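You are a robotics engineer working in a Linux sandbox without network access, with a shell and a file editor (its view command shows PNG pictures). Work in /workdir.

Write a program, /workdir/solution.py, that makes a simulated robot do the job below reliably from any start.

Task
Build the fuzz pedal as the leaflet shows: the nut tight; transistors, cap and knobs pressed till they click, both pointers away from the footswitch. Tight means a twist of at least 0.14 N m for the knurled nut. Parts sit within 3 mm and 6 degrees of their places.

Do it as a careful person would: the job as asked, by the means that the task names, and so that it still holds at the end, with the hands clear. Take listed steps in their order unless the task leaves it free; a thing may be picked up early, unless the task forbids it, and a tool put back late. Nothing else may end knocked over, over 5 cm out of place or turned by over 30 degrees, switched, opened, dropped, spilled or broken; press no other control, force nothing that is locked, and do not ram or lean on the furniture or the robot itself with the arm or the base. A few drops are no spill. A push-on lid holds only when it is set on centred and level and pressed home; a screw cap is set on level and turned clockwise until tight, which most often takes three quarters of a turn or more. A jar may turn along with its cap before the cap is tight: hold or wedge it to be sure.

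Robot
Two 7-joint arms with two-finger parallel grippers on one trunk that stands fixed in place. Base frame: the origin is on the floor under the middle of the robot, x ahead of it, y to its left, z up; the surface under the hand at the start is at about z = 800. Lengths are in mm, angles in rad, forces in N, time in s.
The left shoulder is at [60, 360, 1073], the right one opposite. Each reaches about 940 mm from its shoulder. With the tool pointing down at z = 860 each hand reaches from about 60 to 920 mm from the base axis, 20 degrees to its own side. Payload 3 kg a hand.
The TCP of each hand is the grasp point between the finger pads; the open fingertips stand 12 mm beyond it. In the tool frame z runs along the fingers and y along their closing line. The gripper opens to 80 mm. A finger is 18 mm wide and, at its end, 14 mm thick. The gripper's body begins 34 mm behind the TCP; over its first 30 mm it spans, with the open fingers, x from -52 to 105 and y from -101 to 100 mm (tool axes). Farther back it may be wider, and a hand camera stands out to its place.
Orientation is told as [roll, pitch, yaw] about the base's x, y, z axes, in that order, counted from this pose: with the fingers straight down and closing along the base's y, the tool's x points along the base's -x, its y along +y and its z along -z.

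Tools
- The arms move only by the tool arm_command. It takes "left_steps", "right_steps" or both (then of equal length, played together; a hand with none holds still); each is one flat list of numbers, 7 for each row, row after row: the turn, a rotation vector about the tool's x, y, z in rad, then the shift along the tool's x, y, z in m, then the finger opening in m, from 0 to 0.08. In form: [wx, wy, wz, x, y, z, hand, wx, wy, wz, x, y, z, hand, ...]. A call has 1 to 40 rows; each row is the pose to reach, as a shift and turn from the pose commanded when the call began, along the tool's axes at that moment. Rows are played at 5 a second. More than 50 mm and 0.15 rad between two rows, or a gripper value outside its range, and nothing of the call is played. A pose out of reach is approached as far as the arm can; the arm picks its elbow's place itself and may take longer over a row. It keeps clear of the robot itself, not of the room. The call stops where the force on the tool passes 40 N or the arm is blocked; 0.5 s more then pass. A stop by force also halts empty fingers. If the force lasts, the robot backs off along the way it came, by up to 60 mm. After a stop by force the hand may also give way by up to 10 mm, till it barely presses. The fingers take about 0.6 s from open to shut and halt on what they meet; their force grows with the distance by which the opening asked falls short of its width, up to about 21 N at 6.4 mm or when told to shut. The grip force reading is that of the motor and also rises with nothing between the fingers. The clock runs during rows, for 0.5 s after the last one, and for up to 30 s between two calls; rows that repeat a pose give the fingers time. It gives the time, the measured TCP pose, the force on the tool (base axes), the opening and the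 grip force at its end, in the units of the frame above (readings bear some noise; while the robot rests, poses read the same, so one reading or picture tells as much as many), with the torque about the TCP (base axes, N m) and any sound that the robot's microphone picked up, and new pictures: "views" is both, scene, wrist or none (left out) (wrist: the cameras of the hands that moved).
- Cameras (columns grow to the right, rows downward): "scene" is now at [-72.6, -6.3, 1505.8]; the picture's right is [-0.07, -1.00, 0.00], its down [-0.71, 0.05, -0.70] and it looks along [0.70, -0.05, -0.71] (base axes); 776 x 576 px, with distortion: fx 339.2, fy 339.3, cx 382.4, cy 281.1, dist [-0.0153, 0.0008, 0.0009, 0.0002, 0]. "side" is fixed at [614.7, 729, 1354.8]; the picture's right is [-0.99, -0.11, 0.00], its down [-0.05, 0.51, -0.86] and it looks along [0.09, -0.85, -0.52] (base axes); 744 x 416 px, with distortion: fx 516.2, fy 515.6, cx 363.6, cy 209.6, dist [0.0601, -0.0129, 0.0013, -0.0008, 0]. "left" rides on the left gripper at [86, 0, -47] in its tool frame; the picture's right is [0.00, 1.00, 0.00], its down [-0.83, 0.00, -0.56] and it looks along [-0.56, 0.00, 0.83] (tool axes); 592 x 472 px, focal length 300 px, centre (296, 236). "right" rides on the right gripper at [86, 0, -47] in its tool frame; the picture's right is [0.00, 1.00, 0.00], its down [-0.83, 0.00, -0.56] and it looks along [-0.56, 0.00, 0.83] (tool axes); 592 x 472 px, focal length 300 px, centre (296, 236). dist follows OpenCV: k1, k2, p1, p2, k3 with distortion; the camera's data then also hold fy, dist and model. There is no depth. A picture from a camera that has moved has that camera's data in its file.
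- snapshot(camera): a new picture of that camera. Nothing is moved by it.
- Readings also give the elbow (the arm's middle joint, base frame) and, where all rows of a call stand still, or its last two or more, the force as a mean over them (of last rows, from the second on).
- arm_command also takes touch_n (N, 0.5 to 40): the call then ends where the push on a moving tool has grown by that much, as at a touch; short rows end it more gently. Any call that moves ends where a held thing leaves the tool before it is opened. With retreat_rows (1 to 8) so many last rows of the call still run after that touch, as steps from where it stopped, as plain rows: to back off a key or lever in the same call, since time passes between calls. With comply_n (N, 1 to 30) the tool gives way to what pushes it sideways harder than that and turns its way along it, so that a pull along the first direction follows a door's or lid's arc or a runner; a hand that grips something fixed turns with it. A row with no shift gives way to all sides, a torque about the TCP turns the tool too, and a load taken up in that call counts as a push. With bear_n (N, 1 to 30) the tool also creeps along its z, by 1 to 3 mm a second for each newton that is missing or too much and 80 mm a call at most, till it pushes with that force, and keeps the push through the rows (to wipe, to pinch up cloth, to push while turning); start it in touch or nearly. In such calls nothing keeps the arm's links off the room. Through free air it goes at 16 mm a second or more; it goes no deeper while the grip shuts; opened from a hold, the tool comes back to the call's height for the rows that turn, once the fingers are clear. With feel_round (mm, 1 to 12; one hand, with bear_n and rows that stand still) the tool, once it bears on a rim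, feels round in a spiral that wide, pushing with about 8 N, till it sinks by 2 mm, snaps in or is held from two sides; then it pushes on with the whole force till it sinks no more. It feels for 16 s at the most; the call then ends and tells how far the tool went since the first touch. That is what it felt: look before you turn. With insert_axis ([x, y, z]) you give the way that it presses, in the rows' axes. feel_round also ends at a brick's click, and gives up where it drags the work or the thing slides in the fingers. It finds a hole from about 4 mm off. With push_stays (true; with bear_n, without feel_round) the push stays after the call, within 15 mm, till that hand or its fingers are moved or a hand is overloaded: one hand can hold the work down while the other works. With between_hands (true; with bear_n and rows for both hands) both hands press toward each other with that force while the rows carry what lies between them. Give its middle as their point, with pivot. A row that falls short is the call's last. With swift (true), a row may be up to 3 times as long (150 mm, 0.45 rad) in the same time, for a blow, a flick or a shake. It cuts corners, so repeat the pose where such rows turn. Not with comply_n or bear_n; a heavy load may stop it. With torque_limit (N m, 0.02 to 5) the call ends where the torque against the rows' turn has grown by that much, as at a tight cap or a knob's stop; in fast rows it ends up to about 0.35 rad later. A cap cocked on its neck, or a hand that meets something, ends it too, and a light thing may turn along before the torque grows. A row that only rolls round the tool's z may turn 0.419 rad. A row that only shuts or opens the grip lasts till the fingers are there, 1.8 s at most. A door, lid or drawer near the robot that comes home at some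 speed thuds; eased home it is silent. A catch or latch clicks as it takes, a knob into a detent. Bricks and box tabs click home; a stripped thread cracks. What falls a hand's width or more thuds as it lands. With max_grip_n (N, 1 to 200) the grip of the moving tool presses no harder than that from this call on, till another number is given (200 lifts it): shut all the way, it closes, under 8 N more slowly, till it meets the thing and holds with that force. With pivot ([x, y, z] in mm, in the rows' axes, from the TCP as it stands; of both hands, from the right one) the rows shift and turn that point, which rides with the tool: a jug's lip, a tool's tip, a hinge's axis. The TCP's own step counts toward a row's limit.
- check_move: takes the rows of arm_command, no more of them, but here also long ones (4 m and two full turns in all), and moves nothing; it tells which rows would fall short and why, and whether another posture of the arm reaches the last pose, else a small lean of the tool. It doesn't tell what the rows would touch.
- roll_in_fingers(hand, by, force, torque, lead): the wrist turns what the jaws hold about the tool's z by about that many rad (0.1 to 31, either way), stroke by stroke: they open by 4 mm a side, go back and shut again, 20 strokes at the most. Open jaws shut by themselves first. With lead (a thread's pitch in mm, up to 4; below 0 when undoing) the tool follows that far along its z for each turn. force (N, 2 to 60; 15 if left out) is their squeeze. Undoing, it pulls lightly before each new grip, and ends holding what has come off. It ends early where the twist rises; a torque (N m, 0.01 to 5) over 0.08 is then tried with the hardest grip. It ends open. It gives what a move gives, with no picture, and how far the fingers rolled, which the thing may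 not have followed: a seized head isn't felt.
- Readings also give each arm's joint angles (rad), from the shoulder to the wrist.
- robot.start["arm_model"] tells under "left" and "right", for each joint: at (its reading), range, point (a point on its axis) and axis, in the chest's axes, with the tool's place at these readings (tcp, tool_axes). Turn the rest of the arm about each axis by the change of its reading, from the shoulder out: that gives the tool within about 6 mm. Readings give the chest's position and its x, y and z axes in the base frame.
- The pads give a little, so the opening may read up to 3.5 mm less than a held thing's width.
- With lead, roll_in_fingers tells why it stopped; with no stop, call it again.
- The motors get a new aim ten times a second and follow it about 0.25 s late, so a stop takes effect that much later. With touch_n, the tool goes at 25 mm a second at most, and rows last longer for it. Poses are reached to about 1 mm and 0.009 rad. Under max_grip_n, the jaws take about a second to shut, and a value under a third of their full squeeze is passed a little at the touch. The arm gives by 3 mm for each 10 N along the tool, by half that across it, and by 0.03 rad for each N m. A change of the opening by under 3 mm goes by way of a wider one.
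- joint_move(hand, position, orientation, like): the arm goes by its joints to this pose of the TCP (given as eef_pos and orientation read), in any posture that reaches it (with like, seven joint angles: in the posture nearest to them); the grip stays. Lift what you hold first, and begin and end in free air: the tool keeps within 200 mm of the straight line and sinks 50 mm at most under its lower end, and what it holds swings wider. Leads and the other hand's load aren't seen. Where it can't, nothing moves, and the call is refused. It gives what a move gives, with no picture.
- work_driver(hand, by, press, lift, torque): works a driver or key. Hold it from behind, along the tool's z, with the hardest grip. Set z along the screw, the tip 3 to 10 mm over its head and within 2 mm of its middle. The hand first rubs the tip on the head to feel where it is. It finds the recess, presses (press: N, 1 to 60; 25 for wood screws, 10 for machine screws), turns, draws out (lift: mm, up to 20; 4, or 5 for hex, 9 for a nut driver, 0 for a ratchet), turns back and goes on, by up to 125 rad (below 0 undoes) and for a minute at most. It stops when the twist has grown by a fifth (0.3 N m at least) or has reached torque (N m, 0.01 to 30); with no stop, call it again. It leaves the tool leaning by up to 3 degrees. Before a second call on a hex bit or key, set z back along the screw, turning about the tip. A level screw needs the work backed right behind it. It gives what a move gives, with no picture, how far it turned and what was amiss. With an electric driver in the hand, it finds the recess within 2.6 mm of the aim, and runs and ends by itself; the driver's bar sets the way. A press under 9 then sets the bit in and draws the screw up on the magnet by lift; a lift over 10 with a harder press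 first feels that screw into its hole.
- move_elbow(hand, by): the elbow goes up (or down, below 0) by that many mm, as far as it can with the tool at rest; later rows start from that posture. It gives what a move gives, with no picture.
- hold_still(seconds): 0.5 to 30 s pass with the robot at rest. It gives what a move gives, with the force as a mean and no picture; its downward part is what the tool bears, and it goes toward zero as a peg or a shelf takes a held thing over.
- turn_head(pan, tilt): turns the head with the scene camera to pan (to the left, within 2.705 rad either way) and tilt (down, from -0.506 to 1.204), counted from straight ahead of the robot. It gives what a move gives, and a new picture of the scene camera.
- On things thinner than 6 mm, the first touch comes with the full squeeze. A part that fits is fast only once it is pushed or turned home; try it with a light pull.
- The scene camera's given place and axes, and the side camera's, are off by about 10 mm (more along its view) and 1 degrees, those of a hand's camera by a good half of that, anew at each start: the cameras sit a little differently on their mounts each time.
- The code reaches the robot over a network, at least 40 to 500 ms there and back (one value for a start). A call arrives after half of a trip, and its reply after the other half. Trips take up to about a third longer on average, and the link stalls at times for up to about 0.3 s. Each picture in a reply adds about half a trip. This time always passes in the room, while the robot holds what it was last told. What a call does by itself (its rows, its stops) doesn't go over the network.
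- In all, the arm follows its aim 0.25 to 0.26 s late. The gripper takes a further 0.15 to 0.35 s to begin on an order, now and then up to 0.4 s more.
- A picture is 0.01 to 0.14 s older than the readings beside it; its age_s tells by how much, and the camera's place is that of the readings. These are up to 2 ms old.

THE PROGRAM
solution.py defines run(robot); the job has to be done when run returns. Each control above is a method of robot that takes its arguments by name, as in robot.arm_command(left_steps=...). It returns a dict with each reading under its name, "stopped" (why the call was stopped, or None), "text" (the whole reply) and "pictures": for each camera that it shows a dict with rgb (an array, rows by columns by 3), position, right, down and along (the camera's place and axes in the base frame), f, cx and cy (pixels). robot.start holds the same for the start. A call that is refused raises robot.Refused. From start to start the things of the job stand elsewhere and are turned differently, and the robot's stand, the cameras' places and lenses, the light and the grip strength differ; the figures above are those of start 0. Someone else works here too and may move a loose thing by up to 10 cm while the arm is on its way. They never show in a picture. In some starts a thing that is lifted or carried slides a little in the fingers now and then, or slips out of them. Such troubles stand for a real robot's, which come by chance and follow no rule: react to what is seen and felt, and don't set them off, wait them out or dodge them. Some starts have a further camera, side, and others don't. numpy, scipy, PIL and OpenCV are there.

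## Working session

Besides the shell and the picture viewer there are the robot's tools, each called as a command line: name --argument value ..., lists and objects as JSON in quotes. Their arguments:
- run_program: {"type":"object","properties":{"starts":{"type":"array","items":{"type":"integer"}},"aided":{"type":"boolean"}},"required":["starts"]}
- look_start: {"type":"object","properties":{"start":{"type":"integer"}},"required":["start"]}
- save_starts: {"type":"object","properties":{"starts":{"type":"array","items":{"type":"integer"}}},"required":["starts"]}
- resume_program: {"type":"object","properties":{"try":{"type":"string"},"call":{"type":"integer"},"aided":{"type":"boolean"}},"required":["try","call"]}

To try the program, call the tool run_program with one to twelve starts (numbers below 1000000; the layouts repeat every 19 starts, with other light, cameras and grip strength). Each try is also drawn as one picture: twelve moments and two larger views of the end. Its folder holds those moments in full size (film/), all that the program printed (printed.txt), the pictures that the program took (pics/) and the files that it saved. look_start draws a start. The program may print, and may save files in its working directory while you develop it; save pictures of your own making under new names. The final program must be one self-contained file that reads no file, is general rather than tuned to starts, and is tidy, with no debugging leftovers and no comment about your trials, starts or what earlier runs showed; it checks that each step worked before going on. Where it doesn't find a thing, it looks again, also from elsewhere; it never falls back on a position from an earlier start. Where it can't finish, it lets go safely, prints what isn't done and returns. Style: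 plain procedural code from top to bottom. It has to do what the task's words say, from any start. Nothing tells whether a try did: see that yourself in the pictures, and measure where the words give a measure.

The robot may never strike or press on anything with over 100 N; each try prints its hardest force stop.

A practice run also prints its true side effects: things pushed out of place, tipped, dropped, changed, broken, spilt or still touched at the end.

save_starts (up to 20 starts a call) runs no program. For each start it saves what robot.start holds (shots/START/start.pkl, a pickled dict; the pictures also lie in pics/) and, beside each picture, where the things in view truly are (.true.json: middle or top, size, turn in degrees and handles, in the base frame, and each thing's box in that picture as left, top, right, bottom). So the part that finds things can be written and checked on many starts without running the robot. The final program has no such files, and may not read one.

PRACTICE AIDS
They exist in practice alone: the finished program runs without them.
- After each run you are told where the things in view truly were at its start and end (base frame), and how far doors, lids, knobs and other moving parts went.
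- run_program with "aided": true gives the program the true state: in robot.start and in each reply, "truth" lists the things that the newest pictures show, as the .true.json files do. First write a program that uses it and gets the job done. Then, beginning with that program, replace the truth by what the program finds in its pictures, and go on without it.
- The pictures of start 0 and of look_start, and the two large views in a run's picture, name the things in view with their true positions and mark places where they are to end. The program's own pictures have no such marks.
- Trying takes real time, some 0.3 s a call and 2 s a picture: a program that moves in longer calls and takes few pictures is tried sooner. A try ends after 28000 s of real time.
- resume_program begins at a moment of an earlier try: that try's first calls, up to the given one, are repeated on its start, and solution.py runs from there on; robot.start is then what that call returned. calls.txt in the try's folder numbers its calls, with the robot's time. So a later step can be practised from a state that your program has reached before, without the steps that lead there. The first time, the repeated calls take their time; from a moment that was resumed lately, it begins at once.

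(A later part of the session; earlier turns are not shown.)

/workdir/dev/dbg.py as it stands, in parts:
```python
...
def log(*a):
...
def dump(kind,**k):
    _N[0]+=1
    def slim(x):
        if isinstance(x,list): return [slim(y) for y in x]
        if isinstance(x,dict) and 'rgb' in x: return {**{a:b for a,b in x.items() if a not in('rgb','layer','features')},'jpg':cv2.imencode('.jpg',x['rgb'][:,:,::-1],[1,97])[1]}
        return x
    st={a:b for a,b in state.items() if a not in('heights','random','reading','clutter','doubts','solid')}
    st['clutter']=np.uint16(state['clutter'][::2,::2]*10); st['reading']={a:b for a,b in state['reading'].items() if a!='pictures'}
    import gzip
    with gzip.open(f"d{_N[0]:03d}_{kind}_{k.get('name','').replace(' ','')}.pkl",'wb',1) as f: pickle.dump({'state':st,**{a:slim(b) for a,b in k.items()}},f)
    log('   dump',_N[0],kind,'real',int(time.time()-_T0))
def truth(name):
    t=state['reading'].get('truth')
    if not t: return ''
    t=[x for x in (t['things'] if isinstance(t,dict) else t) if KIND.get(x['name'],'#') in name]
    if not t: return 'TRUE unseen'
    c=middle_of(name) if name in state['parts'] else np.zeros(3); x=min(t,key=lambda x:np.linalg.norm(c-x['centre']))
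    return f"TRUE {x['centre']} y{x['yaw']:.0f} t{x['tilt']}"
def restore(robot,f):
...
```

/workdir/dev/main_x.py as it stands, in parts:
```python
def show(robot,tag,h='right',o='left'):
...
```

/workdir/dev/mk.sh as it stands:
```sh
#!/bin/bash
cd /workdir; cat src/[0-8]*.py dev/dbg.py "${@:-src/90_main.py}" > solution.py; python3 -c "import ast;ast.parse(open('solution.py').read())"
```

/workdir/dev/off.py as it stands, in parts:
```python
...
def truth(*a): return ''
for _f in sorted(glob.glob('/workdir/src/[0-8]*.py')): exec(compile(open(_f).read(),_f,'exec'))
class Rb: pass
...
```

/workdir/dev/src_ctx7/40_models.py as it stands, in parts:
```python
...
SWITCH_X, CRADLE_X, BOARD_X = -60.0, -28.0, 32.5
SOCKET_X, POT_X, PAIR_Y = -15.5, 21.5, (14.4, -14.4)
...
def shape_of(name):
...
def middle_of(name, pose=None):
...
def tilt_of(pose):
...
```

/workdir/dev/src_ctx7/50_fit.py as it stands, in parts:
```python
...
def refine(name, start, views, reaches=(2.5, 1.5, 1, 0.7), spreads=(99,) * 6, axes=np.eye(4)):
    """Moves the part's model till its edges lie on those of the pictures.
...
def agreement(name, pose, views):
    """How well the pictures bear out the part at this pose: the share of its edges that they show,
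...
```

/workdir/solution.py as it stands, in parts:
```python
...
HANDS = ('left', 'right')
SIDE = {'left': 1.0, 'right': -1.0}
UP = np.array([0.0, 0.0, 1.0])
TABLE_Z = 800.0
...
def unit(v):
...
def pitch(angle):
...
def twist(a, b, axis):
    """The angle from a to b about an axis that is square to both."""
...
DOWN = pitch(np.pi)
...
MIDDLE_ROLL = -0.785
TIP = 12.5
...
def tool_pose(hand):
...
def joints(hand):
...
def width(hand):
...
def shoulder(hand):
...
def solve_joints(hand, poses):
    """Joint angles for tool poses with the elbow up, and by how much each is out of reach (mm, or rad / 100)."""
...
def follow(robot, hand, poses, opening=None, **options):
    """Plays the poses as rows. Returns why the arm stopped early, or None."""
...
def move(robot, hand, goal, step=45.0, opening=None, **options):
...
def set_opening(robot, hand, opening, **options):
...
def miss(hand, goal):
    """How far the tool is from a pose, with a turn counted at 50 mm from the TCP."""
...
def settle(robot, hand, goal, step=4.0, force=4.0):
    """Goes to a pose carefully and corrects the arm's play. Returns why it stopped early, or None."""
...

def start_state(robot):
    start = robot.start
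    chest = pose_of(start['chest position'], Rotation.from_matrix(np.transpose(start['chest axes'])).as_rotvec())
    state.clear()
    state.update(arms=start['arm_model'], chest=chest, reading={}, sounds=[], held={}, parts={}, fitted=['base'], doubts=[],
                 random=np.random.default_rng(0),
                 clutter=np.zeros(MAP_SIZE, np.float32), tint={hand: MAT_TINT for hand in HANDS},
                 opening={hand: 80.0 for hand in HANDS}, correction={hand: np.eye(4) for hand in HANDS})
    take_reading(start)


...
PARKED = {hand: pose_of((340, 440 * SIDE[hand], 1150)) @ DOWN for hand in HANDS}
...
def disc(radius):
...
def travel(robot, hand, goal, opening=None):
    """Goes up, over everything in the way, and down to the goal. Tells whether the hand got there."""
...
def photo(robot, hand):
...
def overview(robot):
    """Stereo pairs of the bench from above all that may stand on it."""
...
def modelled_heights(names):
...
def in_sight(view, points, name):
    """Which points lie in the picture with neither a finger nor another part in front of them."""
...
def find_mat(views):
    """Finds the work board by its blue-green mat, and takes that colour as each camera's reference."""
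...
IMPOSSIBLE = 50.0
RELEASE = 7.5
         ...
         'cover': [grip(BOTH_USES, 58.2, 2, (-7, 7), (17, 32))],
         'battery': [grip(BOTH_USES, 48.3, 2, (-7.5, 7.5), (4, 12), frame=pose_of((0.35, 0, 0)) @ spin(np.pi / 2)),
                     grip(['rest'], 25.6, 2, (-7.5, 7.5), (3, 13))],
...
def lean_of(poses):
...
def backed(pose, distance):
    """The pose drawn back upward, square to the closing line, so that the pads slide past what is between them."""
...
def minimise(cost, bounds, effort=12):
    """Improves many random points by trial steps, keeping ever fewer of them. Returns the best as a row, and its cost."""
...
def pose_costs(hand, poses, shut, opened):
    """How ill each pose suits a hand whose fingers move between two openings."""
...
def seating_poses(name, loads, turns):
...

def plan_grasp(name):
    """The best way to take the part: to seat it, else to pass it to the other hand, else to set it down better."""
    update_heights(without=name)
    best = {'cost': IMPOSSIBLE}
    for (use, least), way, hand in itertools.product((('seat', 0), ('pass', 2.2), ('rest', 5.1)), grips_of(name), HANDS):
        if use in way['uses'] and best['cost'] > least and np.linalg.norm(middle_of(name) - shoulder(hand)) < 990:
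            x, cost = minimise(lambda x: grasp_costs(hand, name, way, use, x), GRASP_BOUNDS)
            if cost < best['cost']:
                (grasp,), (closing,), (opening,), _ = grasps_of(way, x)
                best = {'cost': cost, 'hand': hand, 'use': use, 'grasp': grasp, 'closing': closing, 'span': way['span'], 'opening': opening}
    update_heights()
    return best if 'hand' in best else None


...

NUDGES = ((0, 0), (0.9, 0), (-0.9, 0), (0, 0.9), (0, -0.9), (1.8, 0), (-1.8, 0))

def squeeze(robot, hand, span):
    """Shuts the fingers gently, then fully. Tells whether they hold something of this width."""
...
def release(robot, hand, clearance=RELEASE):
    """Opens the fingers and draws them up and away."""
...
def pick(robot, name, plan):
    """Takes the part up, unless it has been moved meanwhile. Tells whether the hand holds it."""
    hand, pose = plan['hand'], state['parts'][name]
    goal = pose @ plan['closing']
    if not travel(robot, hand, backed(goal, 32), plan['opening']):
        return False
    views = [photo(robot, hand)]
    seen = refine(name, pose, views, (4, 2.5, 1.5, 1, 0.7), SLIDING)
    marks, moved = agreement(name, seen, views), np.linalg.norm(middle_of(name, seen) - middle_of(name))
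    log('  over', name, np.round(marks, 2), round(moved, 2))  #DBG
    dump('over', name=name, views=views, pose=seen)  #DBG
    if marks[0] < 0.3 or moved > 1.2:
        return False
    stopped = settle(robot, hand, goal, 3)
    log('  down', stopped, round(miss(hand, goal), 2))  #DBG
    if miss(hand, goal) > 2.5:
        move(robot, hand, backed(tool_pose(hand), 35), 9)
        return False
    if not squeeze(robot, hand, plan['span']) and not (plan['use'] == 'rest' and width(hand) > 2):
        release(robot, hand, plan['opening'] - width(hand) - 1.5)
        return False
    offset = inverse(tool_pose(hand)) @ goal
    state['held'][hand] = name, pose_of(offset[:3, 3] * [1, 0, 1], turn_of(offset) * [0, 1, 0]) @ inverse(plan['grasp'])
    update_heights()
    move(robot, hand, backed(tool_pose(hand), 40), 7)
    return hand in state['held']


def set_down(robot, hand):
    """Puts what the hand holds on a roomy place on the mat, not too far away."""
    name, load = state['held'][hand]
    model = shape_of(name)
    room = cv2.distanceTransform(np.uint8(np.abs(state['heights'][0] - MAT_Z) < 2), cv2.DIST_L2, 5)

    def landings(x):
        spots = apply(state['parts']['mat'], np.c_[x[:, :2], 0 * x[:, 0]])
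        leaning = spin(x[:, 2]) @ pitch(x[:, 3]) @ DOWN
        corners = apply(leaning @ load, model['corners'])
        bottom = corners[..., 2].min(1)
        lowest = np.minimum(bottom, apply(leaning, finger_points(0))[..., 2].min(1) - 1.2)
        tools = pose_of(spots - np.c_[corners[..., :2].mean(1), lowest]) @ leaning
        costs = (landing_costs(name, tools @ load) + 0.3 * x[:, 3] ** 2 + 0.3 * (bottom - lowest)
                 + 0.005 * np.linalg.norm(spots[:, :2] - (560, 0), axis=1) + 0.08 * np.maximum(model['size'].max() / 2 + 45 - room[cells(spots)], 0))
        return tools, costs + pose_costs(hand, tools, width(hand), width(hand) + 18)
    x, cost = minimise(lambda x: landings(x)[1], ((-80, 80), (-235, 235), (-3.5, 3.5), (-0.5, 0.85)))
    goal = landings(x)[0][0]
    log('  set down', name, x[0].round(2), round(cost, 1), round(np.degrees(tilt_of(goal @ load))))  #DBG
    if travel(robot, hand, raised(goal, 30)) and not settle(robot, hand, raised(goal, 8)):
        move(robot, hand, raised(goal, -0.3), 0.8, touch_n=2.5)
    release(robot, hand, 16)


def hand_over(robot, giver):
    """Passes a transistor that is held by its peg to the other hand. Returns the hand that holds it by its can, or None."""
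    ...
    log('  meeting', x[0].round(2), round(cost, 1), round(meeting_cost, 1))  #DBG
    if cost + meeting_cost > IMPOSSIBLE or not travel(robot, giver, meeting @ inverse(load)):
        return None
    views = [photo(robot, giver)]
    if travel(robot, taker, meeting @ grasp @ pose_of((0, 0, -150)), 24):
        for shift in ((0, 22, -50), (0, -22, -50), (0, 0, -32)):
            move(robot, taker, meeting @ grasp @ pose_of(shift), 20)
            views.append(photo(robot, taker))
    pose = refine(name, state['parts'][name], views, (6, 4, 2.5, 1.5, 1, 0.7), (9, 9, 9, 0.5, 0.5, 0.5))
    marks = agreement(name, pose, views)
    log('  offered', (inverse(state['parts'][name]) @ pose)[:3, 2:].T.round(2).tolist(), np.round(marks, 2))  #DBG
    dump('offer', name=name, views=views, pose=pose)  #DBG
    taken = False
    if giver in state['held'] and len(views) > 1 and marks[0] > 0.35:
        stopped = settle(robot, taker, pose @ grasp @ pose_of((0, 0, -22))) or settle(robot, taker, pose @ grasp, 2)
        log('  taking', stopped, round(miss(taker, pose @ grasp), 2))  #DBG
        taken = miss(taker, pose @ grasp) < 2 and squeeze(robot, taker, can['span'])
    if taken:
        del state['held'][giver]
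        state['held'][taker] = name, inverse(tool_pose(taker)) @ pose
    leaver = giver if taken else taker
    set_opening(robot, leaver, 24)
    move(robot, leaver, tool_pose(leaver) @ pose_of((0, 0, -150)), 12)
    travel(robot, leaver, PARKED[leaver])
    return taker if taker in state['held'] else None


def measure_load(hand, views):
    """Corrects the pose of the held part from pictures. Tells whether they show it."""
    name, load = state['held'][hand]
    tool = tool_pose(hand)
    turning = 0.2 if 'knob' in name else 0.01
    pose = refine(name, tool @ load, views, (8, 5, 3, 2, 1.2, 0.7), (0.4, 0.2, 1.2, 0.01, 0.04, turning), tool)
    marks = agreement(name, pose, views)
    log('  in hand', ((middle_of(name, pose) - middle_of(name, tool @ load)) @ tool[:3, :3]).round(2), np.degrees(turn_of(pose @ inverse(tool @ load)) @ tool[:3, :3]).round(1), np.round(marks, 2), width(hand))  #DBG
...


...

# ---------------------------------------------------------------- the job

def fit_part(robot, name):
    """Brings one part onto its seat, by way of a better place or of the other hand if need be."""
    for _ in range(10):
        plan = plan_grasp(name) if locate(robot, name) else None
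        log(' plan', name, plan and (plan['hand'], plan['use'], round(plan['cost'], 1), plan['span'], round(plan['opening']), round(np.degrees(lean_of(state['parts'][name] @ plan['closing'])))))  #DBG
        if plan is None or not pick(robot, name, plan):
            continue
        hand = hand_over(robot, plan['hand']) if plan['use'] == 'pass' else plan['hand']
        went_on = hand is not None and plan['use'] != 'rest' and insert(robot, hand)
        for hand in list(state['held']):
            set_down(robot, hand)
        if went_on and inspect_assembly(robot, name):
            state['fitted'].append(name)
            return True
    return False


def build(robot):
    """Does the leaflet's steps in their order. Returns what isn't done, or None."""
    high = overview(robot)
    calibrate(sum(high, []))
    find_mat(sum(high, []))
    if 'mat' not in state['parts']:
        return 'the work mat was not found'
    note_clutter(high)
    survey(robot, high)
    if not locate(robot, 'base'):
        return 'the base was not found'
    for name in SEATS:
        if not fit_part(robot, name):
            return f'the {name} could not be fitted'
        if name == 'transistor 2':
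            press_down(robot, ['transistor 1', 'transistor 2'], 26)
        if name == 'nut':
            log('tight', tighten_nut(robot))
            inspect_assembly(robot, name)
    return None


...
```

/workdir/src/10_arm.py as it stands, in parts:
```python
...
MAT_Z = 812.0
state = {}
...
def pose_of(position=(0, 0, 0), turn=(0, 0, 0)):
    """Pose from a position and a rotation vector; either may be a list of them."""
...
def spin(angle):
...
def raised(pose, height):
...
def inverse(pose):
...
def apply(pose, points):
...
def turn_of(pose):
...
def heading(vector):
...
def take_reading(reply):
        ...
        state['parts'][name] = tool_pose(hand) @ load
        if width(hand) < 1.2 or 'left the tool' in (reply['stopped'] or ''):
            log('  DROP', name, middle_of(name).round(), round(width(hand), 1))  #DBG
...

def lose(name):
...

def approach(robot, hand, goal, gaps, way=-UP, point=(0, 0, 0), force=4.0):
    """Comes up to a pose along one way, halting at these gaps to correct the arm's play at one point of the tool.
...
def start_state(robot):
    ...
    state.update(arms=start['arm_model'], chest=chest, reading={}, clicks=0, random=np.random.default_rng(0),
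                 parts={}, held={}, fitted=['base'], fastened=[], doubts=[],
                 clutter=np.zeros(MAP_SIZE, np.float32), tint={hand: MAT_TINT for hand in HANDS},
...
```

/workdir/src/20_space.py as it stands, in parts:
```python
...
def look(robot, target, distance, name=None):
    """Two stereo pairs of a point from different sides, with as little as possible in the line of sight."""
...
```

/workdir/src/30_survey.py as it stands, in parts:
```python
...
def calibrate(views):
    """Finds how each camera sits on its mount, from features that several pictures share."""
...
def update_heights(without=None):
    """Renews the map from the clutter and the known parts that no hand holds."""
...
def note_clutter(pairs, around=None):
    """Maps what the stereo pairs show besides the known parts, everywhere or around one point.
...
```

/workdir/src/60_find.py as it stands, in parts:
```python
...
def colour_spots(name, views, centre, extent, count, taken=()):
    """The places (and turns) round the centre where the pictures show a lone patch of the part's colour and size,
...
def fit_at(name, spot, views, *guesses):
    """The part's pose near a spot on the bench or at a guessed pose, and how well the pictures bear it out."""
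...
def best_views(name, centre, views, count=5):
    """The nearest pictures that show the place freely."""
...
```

```bash
cd /workdir; cat > src/65_track.py <<'E'


# ---------------------------------------------------------------- keeping track of the parts

# In the leaflet's order: what each part sits on, its pose there, how much higher it rests before it is
# pressed or screwed home, and the height above that from which it has to be well centred.
SEATS = {'board': ('base', pose_of((BOARD_X, 0, 13.6)), 0, 9),
         'transistor 1': ('board', pose_of((SOCKET_X, PAIR_Y[0], 3)), 5, 2.5),
         'transistor 2': ('board', pose_of((SOCKET_X, PAIR_Y[1], 3)), 5, 2.5),
         'battery': ('base', pose_of((CRADLE_X, -0.3, 7.9)) @ spin(np.pi / 2), 0, 7),
         'cover': ('base', pose_of((0, 0, 7.9)), 0, 14),
         'nut': ('base', pose_of((SWITCH_X, 0, 42)), 6, 6),
         'cap': ('base', pose_of((SWITCH_X, 0, 60)), 1, 8),
         'cream knob': ('board', pose_of((POT_X, PAIR_Y[0], 30.2)), 1, 10),
         'blue knob': ('board', pose_of((POT_X, PAIR_Y[1], 30.2)), 1, 10)}
TRANSISTORS = ('transistor 1', 'transistor 2')
PRESSED_ON = ('cap', 'cream knob', 'blue knob')
ANY_TURN = TRANSISTORS + ('nut', 'cap')
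SEARCH_ORDER = ('base', 'cover', 'board', 'blue knob', 'cream knob', 'nut', 'cap', 'battery') + TRANSISTORS
STATIONS = ((-30, -130, 0), (130, -130, 0), (130, 170, 0), (-30, 170, 0))
PLAY = (0.3, 0.3, 0.05, 0.003, 0.003, 0.01)


def seat_of(name):
    """Where the part belongs: home if it is fastened, else where it rests when it is set on."""
    host, pose, loose, _ = SEATS[name]
    return state['parts'][host] @ raised(pose, loose * (name not in state['fastened']))


def find(name, views, around=None):
    """Searches these pictures for a part, on the whole bench or round one place, and there on the pedal too.

    Places where a close look has failed count less."""
    state['parts'].pop(name, None)
    update_heights()
    others = [other for other in state['parts'] if other != 'mat']
    if around is None:
        spots = colour_spots(name, views, apply(state['parts']['mat'], [(50, 0, 0)])[0], (220, 420), 12, others)
    else:
        spots = colour_spots(name, views, around, (150, 150), 8, [other for other in others if shape_of(other)['size'].max() < 30])
    best, found = 0.45, None
    for spot in spots:
        pose, marks = fit_at(name, spot, best_views(name, spot[:3, 3], views))
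        place = middle_of(name, pose)
        doubts = sum(shape is shape_of(name) and np.linalg.norm(doubted - place) < 14 for shape, doubted in state['doubts'])
        score = min(marks[0], 0.35 + marks[1]) - 0.1 * doubts
        log('   spot', name, place.round(), int(np.degrees(tilt_of(pose))), np.round(marks, 2))  #DBG
        if score > best and all(np.linalg.norm(middle_of(other) - place) > 8 for other in others):
            best, found = score, pose
        if best > 0.68:
            break
    if found is not None:
        state['parts'][name] = found
    return found is not None


def survey(robot, earlier=()):
    """Looks over the whole bench and finds all parts that aren't fitted yet. Returns the pictures.

    Earlier pairs of the same scene serve to calibrate the cameras and to complete the map."""
    pairs = list(earlier)
    for station in apply(state['parts']['mat'], STATIONS):
        pairs += look(robot, station, 235)
    views = sum(pairs, [])
    if earlier:
        calibrate(views)
        for view in views:
            view.pop('layer', None)
    wanted = [name for name in SEARCH_ORDER if name not in state['fitted'] or name not in state['parts']]
    for name in wanted:
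        state['parts'].pop(name, None)
    for name in wanted:
        find(name, views)
    if earlier:
        state['clutter'][:] = 0
    note_clutter(pairs)
    log('survey', [(name[:4], *middle_of(name).round().astype(int), int(np.degrees(tilt_of(state['parts'][name])))) if name in state['parts'] else name for name in wanted])  #DBG
    dump('survey', pairs=pairs)  #DBG
    return views


def look_closely(robot, name):
    """Measures the pose of a loose part. Tells whether it is where it was thought to be."""
    known, centre = state['parts'][name], middle_of(name)
    pairs = look(robot, centre, 115 + 0.35 * shape_of(name)['size'].max(), name)
    views = sum(pairs, [])
    pose, marks = known, (0, 0)
    update_heights(without=name)
    for _ in range(2 * (len(pairs) == 2)):
        start = middle_of(name, pose)
        pose, marks = fit_at(name, pose_of(start) @ spin(heading(pose[:3, 0])), views, pose)
        if np.linalg.norm(middle_of(name, pose) - start) < 3:
            break
    log(' locate', name, middle_of(name, pose).round(1), 'tilt', int(np.degrees(tilt_of(pose))), 'yaw', round(np.degrees(heading(pose[:3, 0])), 1), np.round(marks, 2), 'off', (middle_of(name, pose) - centre).round(1), truth(name))  #DBG
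    dump('locate', name=name, pairs=pairs, pose=pose)  #DBG
    if marks[0] < 0.5 or marks[1] < 0.25:
        state['doubts'].append((shape_of(name), centre))
        return False
    state['parts'][name] = pose
    note_clutter(pairs, centre)
    return True


def locate(robot, name):
    """Finds a loose part: where it was, else round the place where it was last seen, else anywhere on the bench."""
    if name in state['parts']:
        if look_closely(robot, name):
            return True
        lose(name)
    for around in [state['last seen'][name]] * (name in state['last seen']) + [None, None]:
        views = survey(robot) if around is None else sum(look(robot, np.r_[around[:2], MAT_Z], 235), [])
        dump('search', name=name, views=views, pose=pose_of(around)) if around is not None else 0  #DBG
        for _ in range(3):
            if (name in state['parts'] or find(name, views, around)) and look_closely(robot, name):
                return True
            if state['parts'].pop(name, None) is None:
                break
    return False


def sits(name):
    """Whether the part's measured pose is that of its seat."""
    offset = inverse(seat_of(name)) @ state['parts'][name]
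    turn = tilt_of(offset) / 2 if name in ANY_TURN else np.linalg.norm(turn_of(offset))
    return np.linalg.norm(offset[:2, 3]) < (1.5 if name in TRANSISTORS else 2.5) and offset[2, 3] < 2.5 and turn < 0.09


def inspect(robot, *names):
    """Renews the pedal's pose from a close look, and measures the named parts on it. Returns those that don't sit in their places."""
    parts = state['parts']
    views = sum(look(robot, np.mean([middle_of(name) for name in ('base',) + names], 0), 150, (names or (None,))[0]), [])
    anchor = 'cover' if 'cover' in state['fitted'] else 'base'
    pose = refine(anchor, parts[anchor], views, (9, 6, 4, 2.5, 1.5, 1, 0.7), (99, 99, 99, 1e-4, 1e-4, 9))
    shift = raised(pose, parts[anchor][2, 3] - pose[2, 3]) @ inverse(parts[anchor])
    log(' assembly', np.round(agreement(anchor, pose, views)[0], 2), (pose[:3, 3] - parts[anchor][:3, 3]).round(1), (shift @ parts['base'])[:3, 3].round(1), round(np.degrees(heading((shift @ parts['base'])[:3, 0])), 1), truth('base'))  #DBG
    for name in state['fitted']:
        parts[name] = shift @ parts[name]
    if anchor == 'cover':
        parts.update({name: refine(name, parts[name], views, spreads=PLAY) for name in ('base', 'board')})
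    wrong = []
    for name in names:
        parts[name] = refine(name, parts[name], views, (4, 2.5, 1.5, 1, 0.7))
        marks = agreement(name, parts[name], views)
        offset = inverse(seat_of(name)) @ parts[name]  #DBG
        log(' inspect', name, offset[:3, 3].round(1), np.degrees(turn_of(offset)).round(1), np.round(marks, 2), sits(name), truth(name))  #DBG
        if marks[0] < 0.45 or not sits(name):
            wrong.append(name)
    dump('inspect', name=(names or ('base',))[0], views=views, pose=parts[(names or ('base',))[0]])  #DBG
    update_heights()
    return wrong
E
```

```text
(no output)
```

```bash
cd /workdir; cat > dev/ed.py <<'E'
def sub(f,a,b):
    s=open(f).read(); assert s.count(a)==1,(f,a[:50],s.count(a)); open(f,'w').write(s.replace(a,b))
def between(f,a,b,new):
    s=open(f).read(); i=s.index(a); j=s.index(b,i) if b else len(s); open(f,'w').write(s[:i]+new+s[j:])
A,S,V,M,F,D,T,G,H,J=['/workdir/src/'+n+'.py' for n in '10_arm 20_space 30_survey 40_models 50_fit 60_find 65_track 70_grasp 80_handle 90_main'.split()]
E
python3 - <<'E'
exec(open('/workdir/dev/ed.py').read())
between(A,'def approach','def start_state','''def approach(robot, hand, goal, gaps, step, force, way=-UP, point=(0, 0, 0)):
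    """Comes up to a pose along one way, halting at these gaps to correct the arm's play at one point of the tool.

    The last stretch is gone in short steps. Returns why it stopped early, or None."""
    stopped = move(robot, hand, pose_of(-gaps[0] * way) @ goal, 4, touch_n=max(force, 4))
    for gap in gaps[1:]:
        shift = apply(goal, [point])[0] - gap * way - apply(tool_pose(hand), [point])[0]
        if gap == gaps[-1]: log('   run-in', (shift - (shift @ way) * way).round(2), np.degrees(turn_of(tool_pose(hand) @ inverse(goal))).round(1), stopped)  #DBG
        options = {'step': step, 'touch_n': force} if gap == gaps[-1] else {'step': 4, 'touch_n': max(force, 4)}
        stopped = stopped or move(robot, hand, pose_of(shift) @ tool_pose(hand), **options)
    return stopped


''')
between(T,'def seat_of','def find','''def seat_of(name):
    """Where the part rests when it is set on, before any pressing or screwing."""
    host, pose, loose, _ = SEATS[name]
    return state['parts'][host] @ raised(pose, loose)


''')
sub(T,"""    for station in apply(state['parts']['mat'], STATIONS):
        pairs += look(robot, station, 235)
""","""    for station in apply(state['parts']['mat'], STATIONS):
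        pairs += look(robot, station + state['random'].uniform(-30, 30, 3) * [1, 1, 0] * (not earlier), 235)
""")
sub(T,"* (name in state['last seen']) + [None, None]:","* (name in state['last seen']) + [None]:")
between(T,'def sits',None,'''def sits(name):
    """Whether the part's measured pose is that of its seat."""
    offset = inverse(seat_of(name)) @ state['parts'][name]
    turn = tilt_of(offset) / 2 if name in ANY_TURN else np.linalg.norm(turn_of(offset))
    return np.linalg.norm(offset[:2, 3]) < (1.5 if name in TRANSISTORS else 2.5) and offset[2, 3] < 2.5 and turn < 0.09


def is_home(name):
    """Whether the part has gone down most of the way that it is to be pressed or screwed."""
    return (inverse(seat_of(name)) @ state['parts'][name])[2, 3] < 2.3 - SEATS[name][2]


def measure_fitted(name, views):
    """Renews the pose of a part on the pedal. Tells whether it sits in its place, as far as these pictures can show."""
    known, model = state['parts'][name], shape_of(name)
    if not any(in_sight(view, apply(known, model['corners']), name).mean() > 0.25 for view in views):
        return True
    fits = [refine(name, raised(known, -drop), views, (4, 2.5, 1.5, 1, 0.7)) for drop in {0, SEATS[name][2]}]
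    pose, marks = max(((pose, agreement(name, pose, views)) for pose in fits), key=lambda fit: fit[1][2])
    state['parts'][name] = pose
    offset = inverse(seat_of(name)) @ pose
    log(' inspect', name, offset[:3, 3].round(1), np.degrees(turn_of(offset)).round(1), np.round(marks, 2), sits(name), truth(name))  #DBG
    if marks[0] < 0.45 or not sits(name):
        return False
    if not SEATS[name][2]:
        state['parts'][name] = seat_of(name) @ pose_of(offset[:3, 3] * [1, 1, 0], turn_of(offset) * UP)
    return True


def inspect(robot, *names):
    """Renews the pedal's pose from a close look. The named parts, and those that lie loose in the open pedal,
    count as fitted only if they sit in their places."""
    parts, fitted = state['parts'], state['fitted']
    views = sum(look(robot, np.mean([middle_of(name) for name in ('base',) + names[:1]], 0), 150, *names[:1]), [])
    anchor = 'cover' if 'cover' in fitted else 'base'
    pose = refine(anchor, parts[anchor], views, (9, 6, 4, 2.5, 1.5, 1, 0.7), (99, 99, 99, 1e-4, 1e-4, 9))
    shift = raised(pose, parts[anchor][2, 3] - pose[2, 3]) @ inverse(parts[anchor])
    log(' assembly', np.round(agreement(anchor, pose, views)[0], 2), (pose[:3, 3] - parts[anchor][:3, 3]).round(1), (shift @ parts['base'])[:3, 3].round(1), round(np.degrees(heading((shift @ parts['base'])[:3, 0])), 1), truth('base'))  #DBG
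    parts.update({name: shift @ parts[name] for name in fitted})
    if anchor == 'cover':
        parts.update({name: refine(name, parts[name], views, spreads=PLAY) for name in ('base', 'board')})
    for name in SEATS:
        if name in names or (name in fitted and 'cover' not in fitted + list(names)):
            if name in fitted:
                fitted.remove(name)
            if measure_fitted(name, views):
                fitted.append(name)
    dump('inspect', name=(names or ('base',))[0], views=views, pose=parts[(names or ('base',))[0]])  #DBG
    update_heights()
''')
sub(G,"def plan_grasp(name):","def plan_grasp(name, uses=('seat', 'pass', 'rest')):")
sub(G,"if use in way['uses'] and best","if use in uses and use in way['uses'] and best")
sub(G,"(-7.5, 7.5), (4, 12), frame","(-7.5, 7.5), (4, 9), frame")

sub(H,"NUDGES = ((0, 0), (0.9, 0), (-0.9, 0), (0, 0.9), (0, -0.9), (1.8, 0), (-1.8, 0))","""RUN_IN = np.array([9, 5, 2.5, 1, 0])
NUDGES = ((0, 0, 0), (0.9, 0, 0), (-0.9, 0, 0), (0, 0.9, 0), (0, -0.9, 0))
SLIDES = ((0, 0), (3.5, 0), (7, 0), (1.5, 0.17), (1.5, -0.17))""")
between(H,"    stopped = settle(robot, hand, goal, 3)\n    log('  down'","def set_down","""    stopped = approach(robot, hand, goal, (20, 9, 4, 0), 1.5, 4, unit(goal[:3, 3] - backed(goal, 1)[:3, 3]))
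    log('  down', stopped, round(miss(hand, goal), 2))  #DBG
    if miss(hand, goal) > 2.8:
        move(robot, hand, backed(tool_pose(hand), 35), 9)
        return False
    if not squeeze(robot, hand, plan['span']) and not (plan['use'] == 'rest' and width(hand) > 2):
        release(robot, hand, plan['opening'] - width(hand) - 1.5)
        return False
    offset = inverse(tool_pose(hand)) @ goal
    state['held'][hand] = name, pose_of(offset[:3, 3] * [1, 0, 1], turn_of(offset) * [0, 1, 0]) @ inverse(plan['grasp'])
    bed = (modelled_heights([name]) > TABLE_Z) * (apply(pose, shape_of(name)['corners'])[:, 2].min() - 2)
    state['clutter'] = np.maximum(state['clutter'], bed * (bed > MAT_Z + 2))
    update_heights()
    move(robot, hand, backed(tool_pose(hand), 40), 7)
    return hand in state['held']


""")
sub(H,"""    if travel(robot, hand, raised(goal, 30)) and not settle(robot, hand, raised(goal, 8)):
        move(robot, hand, raised(goal, -0.3), 0.8, touch_n=2.5)
    release(robot, hand, 16)
""","""    if travel(robot, hand, raised(goal, 30)):
        approach(robot, hand, goal, (18, 10, -0.3), 0.8, 2.5)
    release(robot, hand, 16)
""")
sub(H,"""        stopped = settle(robot, taker, pose @ grasp @ pose_of((0, 0, -22))) or settle(robot, taker, pose @ grasp, 2)
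        log('  taking', stopped, round(miss(taker, pose @ grasp), 2))  #DBG
        taken = miss(taker, pose @ grasp) < 2 and squeeze(robot, taker, can['span'])
    if taken:
        del state['held'][giver]
""","""        stopped = approach(robot, taker, pose @ grasp, (24, 14, 8, 4, 2, 0), 1, 4, (pose @ grasp)[:3, 2])
        log('  taking', stopped, round(miss(taker, pose @ grasp), 2))  #DBG
        taken = miss(taker, pose @ grasp) < 2.2 and squeeze(robot, taker, can['span'])
    if taken:
        state['held'].pop(giver, None)
""")
sub(H,"""    pose = refine(name, state['parts'][name], views, (6, 4""","""    pose = refine(name, tool_pose(giver) @ load, views, (6, 4""")
sub(H,"(inverse(state['parts'][name]) @ pose)[:3, 2:]","(inverse(tool_pose(giver) @ load) @ pose)[:3, 2:]")
between(H,"def measure_load",None,'''def measure_load(robot, hand):
    """Corrects the pose of the held part from a picture, as it may have slid. Tells whether the picture shows it."""
    views = [photo(robot, hand)]
    if hand not in state['held']:
        return False
    (name, load), tool = state['held'][hand], tool_pose(hand)
    spreads = (0.4, 0.2, 1.2, 0.01, 0.04, 0.2 if 'knob' in name else 0.01)
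    fits = [refine(name, tool @ pose_of((0, 0, slide)) @ pitch(turn) @ load, views, (8, 5, 3, 2, 1.2, 0.7), spreads, tool)
            for slide, turn in SLIDES]
    shares = np.array([agreement(name, pose, views)[0] for pose in fits])
    pose = fits[np.argmax(shares - 0.08 * np.any(SLIDES, 1))]
    log('  in hand', ((middle_of(name, pose) - middle_of(name, tool @ load)) @ tool[:3, :3]).round(2), np.degrees(turn_of(pose @ inverse(tool @ load)) @ tool[:3, :3]).round(1), np.round(shares, 2), width(hand), middle_of(name, pose).round(1), truth(name))  #DBG
    dump('held', name=name, views=views, pose=pose)  #DBG
    state['held'][hand] = name, inverse(tool) @ pose
    state['parts'][name] = pose
    return shares.max() > 0.35


def insert(robot, hand):
    """Sets the held part on its seat, presses it in if it is a cap or a knob, and lets go. Tells whether it went on."""
    name, load = state['held'][hand]
    entry, clicks = SEATS[name][3], state['clicks']
    (turn,), cost = minimise(lambda x: pose_costs(hand, seating_poses(name, load, x[:, 0]), width(hand) + 1, width(hand) + 1 + RELEASE),
                             ((-3.5, 3.5),), 3)
    if cost > 3: log('  seating', name, turn.round(2), round(cost, 1))  #DBG
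    if not travel(robot, hand, raised(seating_poses(name, load, turn)[0], entry + 14)):
        return False
    step, force = (0.35, 2) if name in TRANSISTORS else (0.8, 4)
    for nudge in NUDGES:
        if not measure_load(robot, hand):
            return False
        load = state['held'][hand][1]
        goal = pose_of(nudge) @ seating_poses(name, load, turn)[0]
        stopped = approach(robot, hand, goal, [*(entry + RUN_IN), -1.5], step, force, point=load[:3, 3])
        if hand not in state['held']:
            return False
        log('  lowered', stopped, ((tool_pose(hand) @ load)[:3, 3] - (goal @ load)[:3, 3]).round(2), truth(name))  #DBG
        if tool_pose(hand)[2, 3] - goal[2, 3] < (2.5 if name in PRESSED_ON + ('nut',) else 3.7):
            break
        move(robot, hand, raised(goal, entry + 14), 4)
    else:
        return False
    if name in PRESSED_ON and state['clicks'] == clicks:
        stopped = move(robot, hand, raised(tool_pose(hand), -7), 0.6, touch_n=10)
        log('  pressed', stopped, (tool_pose(hand)[:3, 3] - goal[:3, 3]).round(2))  #DBG
    if name in PRESSED_ON and state['clicks'] > clicks:
        state['fastened'].append(name)
    release(robot, hand)
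    return name in state['parts']


def press_down(robot, names, force):
    """Presses with the fingertips on one part, or on two side by side."""
    tops = np.array([apply(state['parts'][name], [shape_of(name)['size'] * UP])[0] for name in names])
    opening = max(np.linalg.norm(tops[0, :2] - tops[-1, :2]) - 14.5, 0)
    above = pose_of(np.r_[tops.mean(0)[:2], tops[:, 2].max() + 4]) @ spin(heading(state['parts']['base'][:3, 0]))

    def poses(x):
        return above @ pitch(x[:, 0]) @ spin(np.pi * np.round(x[:, 1])) @ DOWN @ pose_of((0, 0, -TIP))
    plans = {hand: minimise(lambda x: pose_costs(hand, poses(x), opening, opening) + 9 * x[:, 0] ** 2, ((-0.35, 0.35), (0, 1)), 3)
             for hand in HANDS}
    hand = min(HANDS, key=lambda hand: plans[hand][1])
    goal = poses(plans[hand][0])[0]
    log('  press', names, hand, plans[hand])  #DBG
    if plans[hand][1] < IMPOSSIBLE and travel(robot, hand, raised(goal, 30), opening):
        stopped = approach(robot, hand, goal, (12, 5, 0, -9 - 0.45 * force), 0.6, force)
        log('  pressed', stopped, (tool_pose(hand)[:3, 3] - goal[:3, 3]).round(2), state['reading'][hand + '_ft_force'])  #DBG
        move(robot, hand, raised(tool_pose(hand), 45), 7)


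def roll(robot, hand, angle, step, **options):
    """Turns the tool clockwise about its own axis. Tells whether the twist stopped it."""
    count = int(np.ceil(abs(angle) / step))
    stopped = follow(robot, hand, list(tool_pose(hand) @ spin(np.arange(1, count + 1) * angle / count)), **options)
    if options: log('   roll', round(angle, 2), options['torque_limit'], stopped, tool_pose(hand)[:3, 3].round(1), joints(hand)[6], state['reading'][hand + '_torque'], state['reading'][hand + '_ft_force'], width(hand))  #DBG
    return 'torque' in (stopped or '')


def turn_nut(robot, twist):
    """Runs the nut down stroke by stroke, bearing on it so that the pedal stays put. Tells whether it took this twist."""
    upright = pose_of(seat_of('nut')[:3, 3] + (15.5 - SEATS['nut'][2]) * UP) @ DOWN
    hand = min(HANDS, key=lambda hand: np.linalg.norm(upright[:3, 3] - shoulder(hand)))
    start = upright @ spin(SIDE[hand] * (solve_joints(hand, upright[None])[0][0, 6] - MIDDLE_ROLL) - 2.1)
    if not travel(robot, hand, raised(start, 35), 32):
        return False
    snug = tight = False
    slips = 0
    for stroke in range(18):
        if approach(robot, hand, start, (12, 4, 0) if stroke == 0 else (0, 0), 2, 4) or not squeeze(robot, hand, 21.5):
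            break
        begun = joints(hand)[6]
        if snug:
            tight = roll(robot, hand, 0.9, 0.04, bear_n=4, torque_limit=twist)
            snug, slips = False, slips + 1
        else:
            snug = roll(robot, hand, 4.2, 0.2, bear_n=4, torque_limit=0.08)
        if tight or slips == 3:
            break
        set_opening(robot, hand, 32)
        roll(robot, hand, -abs(joints(hand)[6] - begun), 0.4)
    release(robot, hand)
    return tight
''')
open(J,'w').write('''

# ---------------------------------------------------------------- the job

def move_aside(robot, name):
    """Brings a loose part to a roomy place on the mat."""
    plan = plan_grasp(name, ['rest']) if locate(robot, name) else None
    log(' ASIDE', name, plan and plan['cost'])  #DBG
    if plan and pick(robot, name, plan):
        set_down(robot, plan['hand'])


def fetch_early(robot):
    """Moves the parts that would be out of reach behind the pedal by the time they are needed."""
    loose, blocked = dict(state['parts']), []
    for name in SEATS:
        if name in loose and name != 'board' and plan_grasp(name) is None:
            blocked.append(name)
        state['parts'][name] = seat_of(name)
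    state['parts'] = loose
    update_heights()
    for name in blocked:
        move_aside(robot, name)


def plan_with_room(robot, name):
    """Plans a grasp. If there is none, doubts the low things seen round the part, and then moves its nearest loose neighbour."""
    plan = plan_grasp(name)
    if plan is None:
        near = cv2.dilate(modelled_heights([name]), disc(30)) > TABLE_Z
        state['clutter'][near & (state['clutter'] < MAT_Z + 12)] = 0
        plan = plan_grasp(name)
        log(' NO PLAN', name, plan is not None)  #DBG
    gaps = {other: np.linalg.norm(apply(pose, shape_of(other)['edges'][:, 0]) - middle_of(name), axis=1).min()
            for other, pose in state['parts'].items() if other not in state['fitted'] + ['mat', name]}
    if plan is None and min(gaps.values(), default=np.inf) < 90:
        move_aside(robot, min(gaps, key=gaps.get))
    return plan


def fit_part(robot, name, attempt):
    """One attempt to bring a part onto its seat, or at least to a place from which that can be done."""
    if not locate(robot, name):
        return
    if attempt > 0:
        inspect(robot, *[name] * bool(sits(name)))
    if next_step() != (fit_part, name) or name in state['fastened']:
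        return
    plan = plan_with_room(robot, name)
    log(' plan', name, plan and (plan['hand'], plan['use'], round(plan['cost'], 1), plan['span'], round(plan['opening']), round(np.degrees(lean_of(state['parts'][name] @ plan['closing'])))))  #DBG
    if plan is None or not pick(robot, name, plan):
        return
    hand = hand_over(robot, plan['hand']) if plan['use'] == 'pass' else plan['hand']
    if hand is not None and plan['use'] != 'rest' and insert(robot, hand):
        inspect(robot, name)
    for hand in list(state['held']):
        set_down(robot, hand)


def press_home(robot, name, attempt):
    """Presses a cap or knob till it clicks; the transistors both at once, since the board would tip under one."""
    names, clicks = TRANSISTORS if name in TRANSISTORS else (name,), state['clicks']
    loose = sum(not is_home(each) for each in names)
    press_down(robot, names, min(20 + 6 * attempt, 32))
    inspect(robot, *names)
    if state['clicks'] >= clicks + max(loose, 1) or (name in TRANSISTORS and all(map(is_home, names))):
        state['fastened'] += names


def tighten_nut(robot, name, attempt):
    tight = turn_nut(robot, max(0.185 - 0.015 * attempt, 0.155))
    inspect(robot, name)
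    if tight and is_home(name):
        state['fastened'].append(name)


FASTENINGS = {'transistor 2': press_home, 'nut': tighten_nut, 'cap': press_home, 'cream knob': press_home, 'blue knob': press_home}
ATTEMPTS = {fit_part: 10, press_home: 4, tighten_nut: 4}


def next_step():
    """The first step of the leaflet that isn't done: an action and the part's name."""
    for name in SEATS:
        if name not in state['fitted']:
            return fit_part, name
        if name in FASTENINGS and name not in state['fastened']:
            return FASTENINGS[name], name
    return None


def build(robot):
    """Does the leaflet's steps in their order. Returns what went wrong, or None."""
    high = overview(robot)
    calibrate(sum(high, []))
    find_mat(sum(high, []))
    if 'mat' not in state['parts']:
        return 'the work mat was not found'
    note_clutter(high)
    survey(robot, high)
    if not any(locate(robot, 'base') for _ in range(3)):
        return 'the base was not found'
    fetch_early(robot)
    attempts = {}
    while next_step():
        action, name = step = next_step()
        attempts[step] = attempts.get(step, -1) + 1
        if attempts[step] == ATTEMPTS[action]:
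            return f"the {name} could not be {'fitted' if action is fit_part else 'fastened'}"
        log('STEP', action.__name__, name, attempts[step])  #DBG
        action(robot, name, attempts[step])
    return None


def run(robot):
    start_state(robot)
    try:
        trouble = build(robot)
    except robot.Refused as refusal:
        trouble = f'a move was refused ({refusal})'
    for hand in list(state['held']):
        set_down(robot, hand)
    for hand in HANDS:
        travel(robot, hand, PARKED[hand])
    undone = [name for name in SEATS if name not in state['fitted'] or name in FASTENINGS and name not in state['fastened']]
    print('The pedal is built.' if trouble is None else f"Stopped, as {trouble}. Not done: {', '.join(undone)}.")
    log('END', trouble)  #DBG
''')
E
python3 - <<'E'
import re
f='/workdir/dev/dbg.py'; s=open(f).read()
s=s.replace("not in('heights','random','reading','clutter','doubts','solid')","not in('heights','random','reading','clutter','doubts','solid','support')")
s=s.replace("y{x['yaw']:.0f}","y{x['yaw']}")
open(f,'w').write(s)
E
dev/mk.sh; python3 -m pyflakes solution.py 2>/dev/null | head; grep -n "settle\|track_assembly\|inspect_assembly\|sounds" solution.py; python3 -c "
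import json,glob; print(json.load(open(glob.glob('shots/0/pics/*.true.json')[0]))['things'][0])"
```

```text
{'name': 'fuzz circuit board', 'centre': [659.0, -100.0, 840.0], 'size': [48.0, 75.0, 40.0], 'yaw': -90.0, 'tilt': 0, 'foot_top_z': [820.0, 860.0], 'box': [358, 203, 399, 234]}
```

```bash
cd /workdir; python3 - <<'E'
exec(open('/workdir/dev/ed.py').read())
sub(A,"in (reply['stopped'] or '')","in (reply.get('stopped') or '')")
sub(A,"fastened=[], doubts=[],","fastened=[], askew=[], doubts=[],")
sub(J,"""    if not locate(robot, name):
        return
    if attempt > 0:
        inspect(robot, *[name] * bool(sits(name)))
    if next_step() != (fit_part, name) or name in state['fastened']:
        return
""","""    if not locate(robot, name):
        return
    if attempt > 0:
        inspect(robot, *[name] * bool(sits(name)))
    if next_step() != (fit_part, name):
        return
""")
sub(J,"def press_home(",'''def look_again(robot, name, attempt):
    """A part that has clicked home can't be taken off again. If it still looks wrong, that is only noted."""
    state['parts'][name] = seat_of(name)
    inspect(robot, name)
    if name not in state['fitted']:
        state['fitted'].append(name)
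        state['askew'].append(name)


def press_home(''')
sub(J,"ATTEMPTS = {fit_part: 10, press_home: 4, tighten_nut: 4}","ATTEMPTS = {fit_part: 10, look_again: 10, press_home: 4, tighten_nut: 4}")
sub(J,"            return fit_part, name\n","            return look_again if name in state['fastened'] else fit_part, name\n")
sub(J,"    log('END', trouble)  #DBG\n","""    if state['askew']:
        print(f"These have clicked home but look askew: {', '.join(state['askew'])}.")
    log('END', trouble, state['askew'])  #DBG
""")
E
dev/mk.sh
```

```text
(no output)
```

run_program --starts '[138]' --aided true

```text
start 138: the program ran to its end; ended at 1745 s after 869 calls; force stops 1, the hardest at 40 N; side effects: none; picture: runs/034_start138/film.png
truly, at the start (base frame, mm): fuzz circuit board middle [709.0, -50.0, 840.0], turned -90.0 degrees; nine volt battery middle [835.0, -107.0, 816.0], turned 27.0 degrees; pedal cover middle [569.0, -107.0, 829.0], turned -175.0 degrees; germanium transistor middle [542.0, 164.0, 808.0], turned 89.0 degrees; germanium transistor middle [554.0, 47.0, 808.0], turned -89.0 degrees; knurled nut middle [549.0, 328.0, 805.0], turned 17.0 degrees; footswitch cap middle [684.0, -147.0, 818.0], turned 27.0 degrees; pointer knob middle [783.0, 318.0, 808.0], turned 73.0 degrees; pointer knob middle [726.0, 329.0, 808.0], turned -89.0 degrees; hook-up wire middle [810.0, 238.0, 802.0], turned -90.0 degrees; fuzz pedal leaflet middle [665.0, -435.0, 933.0], turned -90.0 degrees; pedal base middle [665.0, 50.0, 846.0], turned -90.0 degrees; pedal work board middle [665.0, 50.0, 810.0], turned -90.0 degrees; soldering iron middle [915.0, 370.0, 848.0], turned -90.0 degrees; pedal circuit board middle [865.0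, 240.0, 810.0], turned -90.0 degrees; cable tester out socket middle [872.0, 120.0, 842.0], turned to 0.0 degrees (shut 0.0, open 30.0)
truly, at the end (base frame, mm): fuzz circuit board middle [698.0, 48.0, 846.0], turned -89.0 degrees; nine volt battery middle [637.0, 48.0, 828.0], turned -90.0 degrees; pedal cover middle [666.0, 50.0, 837.0], turned -90.0 degrees; germanium transistor middle [682.0, 62.0, 837.0], turned 97.0 degrees; germanium transistor middle [683.0, 34.0, 837.0], turned 4.0 degrees; knurled nut middle [605.0, 49.0, 859.0], turned -6.0 degrees; footswitch cap middle [605.0, 49.0, 878.0], turned -106.0 degrees; pointer knob middle [719.0, 63.0, 864.0], turned -91.0 degrees; pointer knob middle [720.0, 34.0, 864.0], turned -91.0 degrees; fuzz pedal leaflet middle [665.0, -435.0, 933.0], turned -90.0 degrees
truly, parts that move: cable tester out socket turns from 0 (shut) to 30 (open) degrees: 0 at the start, 0 to 0 on the way, 0 at the end; cable tester test button slides from 0 (shut) to 3 (open) mm: -0 at the start, -0 to -0 on the way, -0 at the end; cable tester in socket turns from 0 (shut) to 30 (open) degrees: 0 at the start, 0 to 0 on the way, 0 at the end
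The pedal is built.
```

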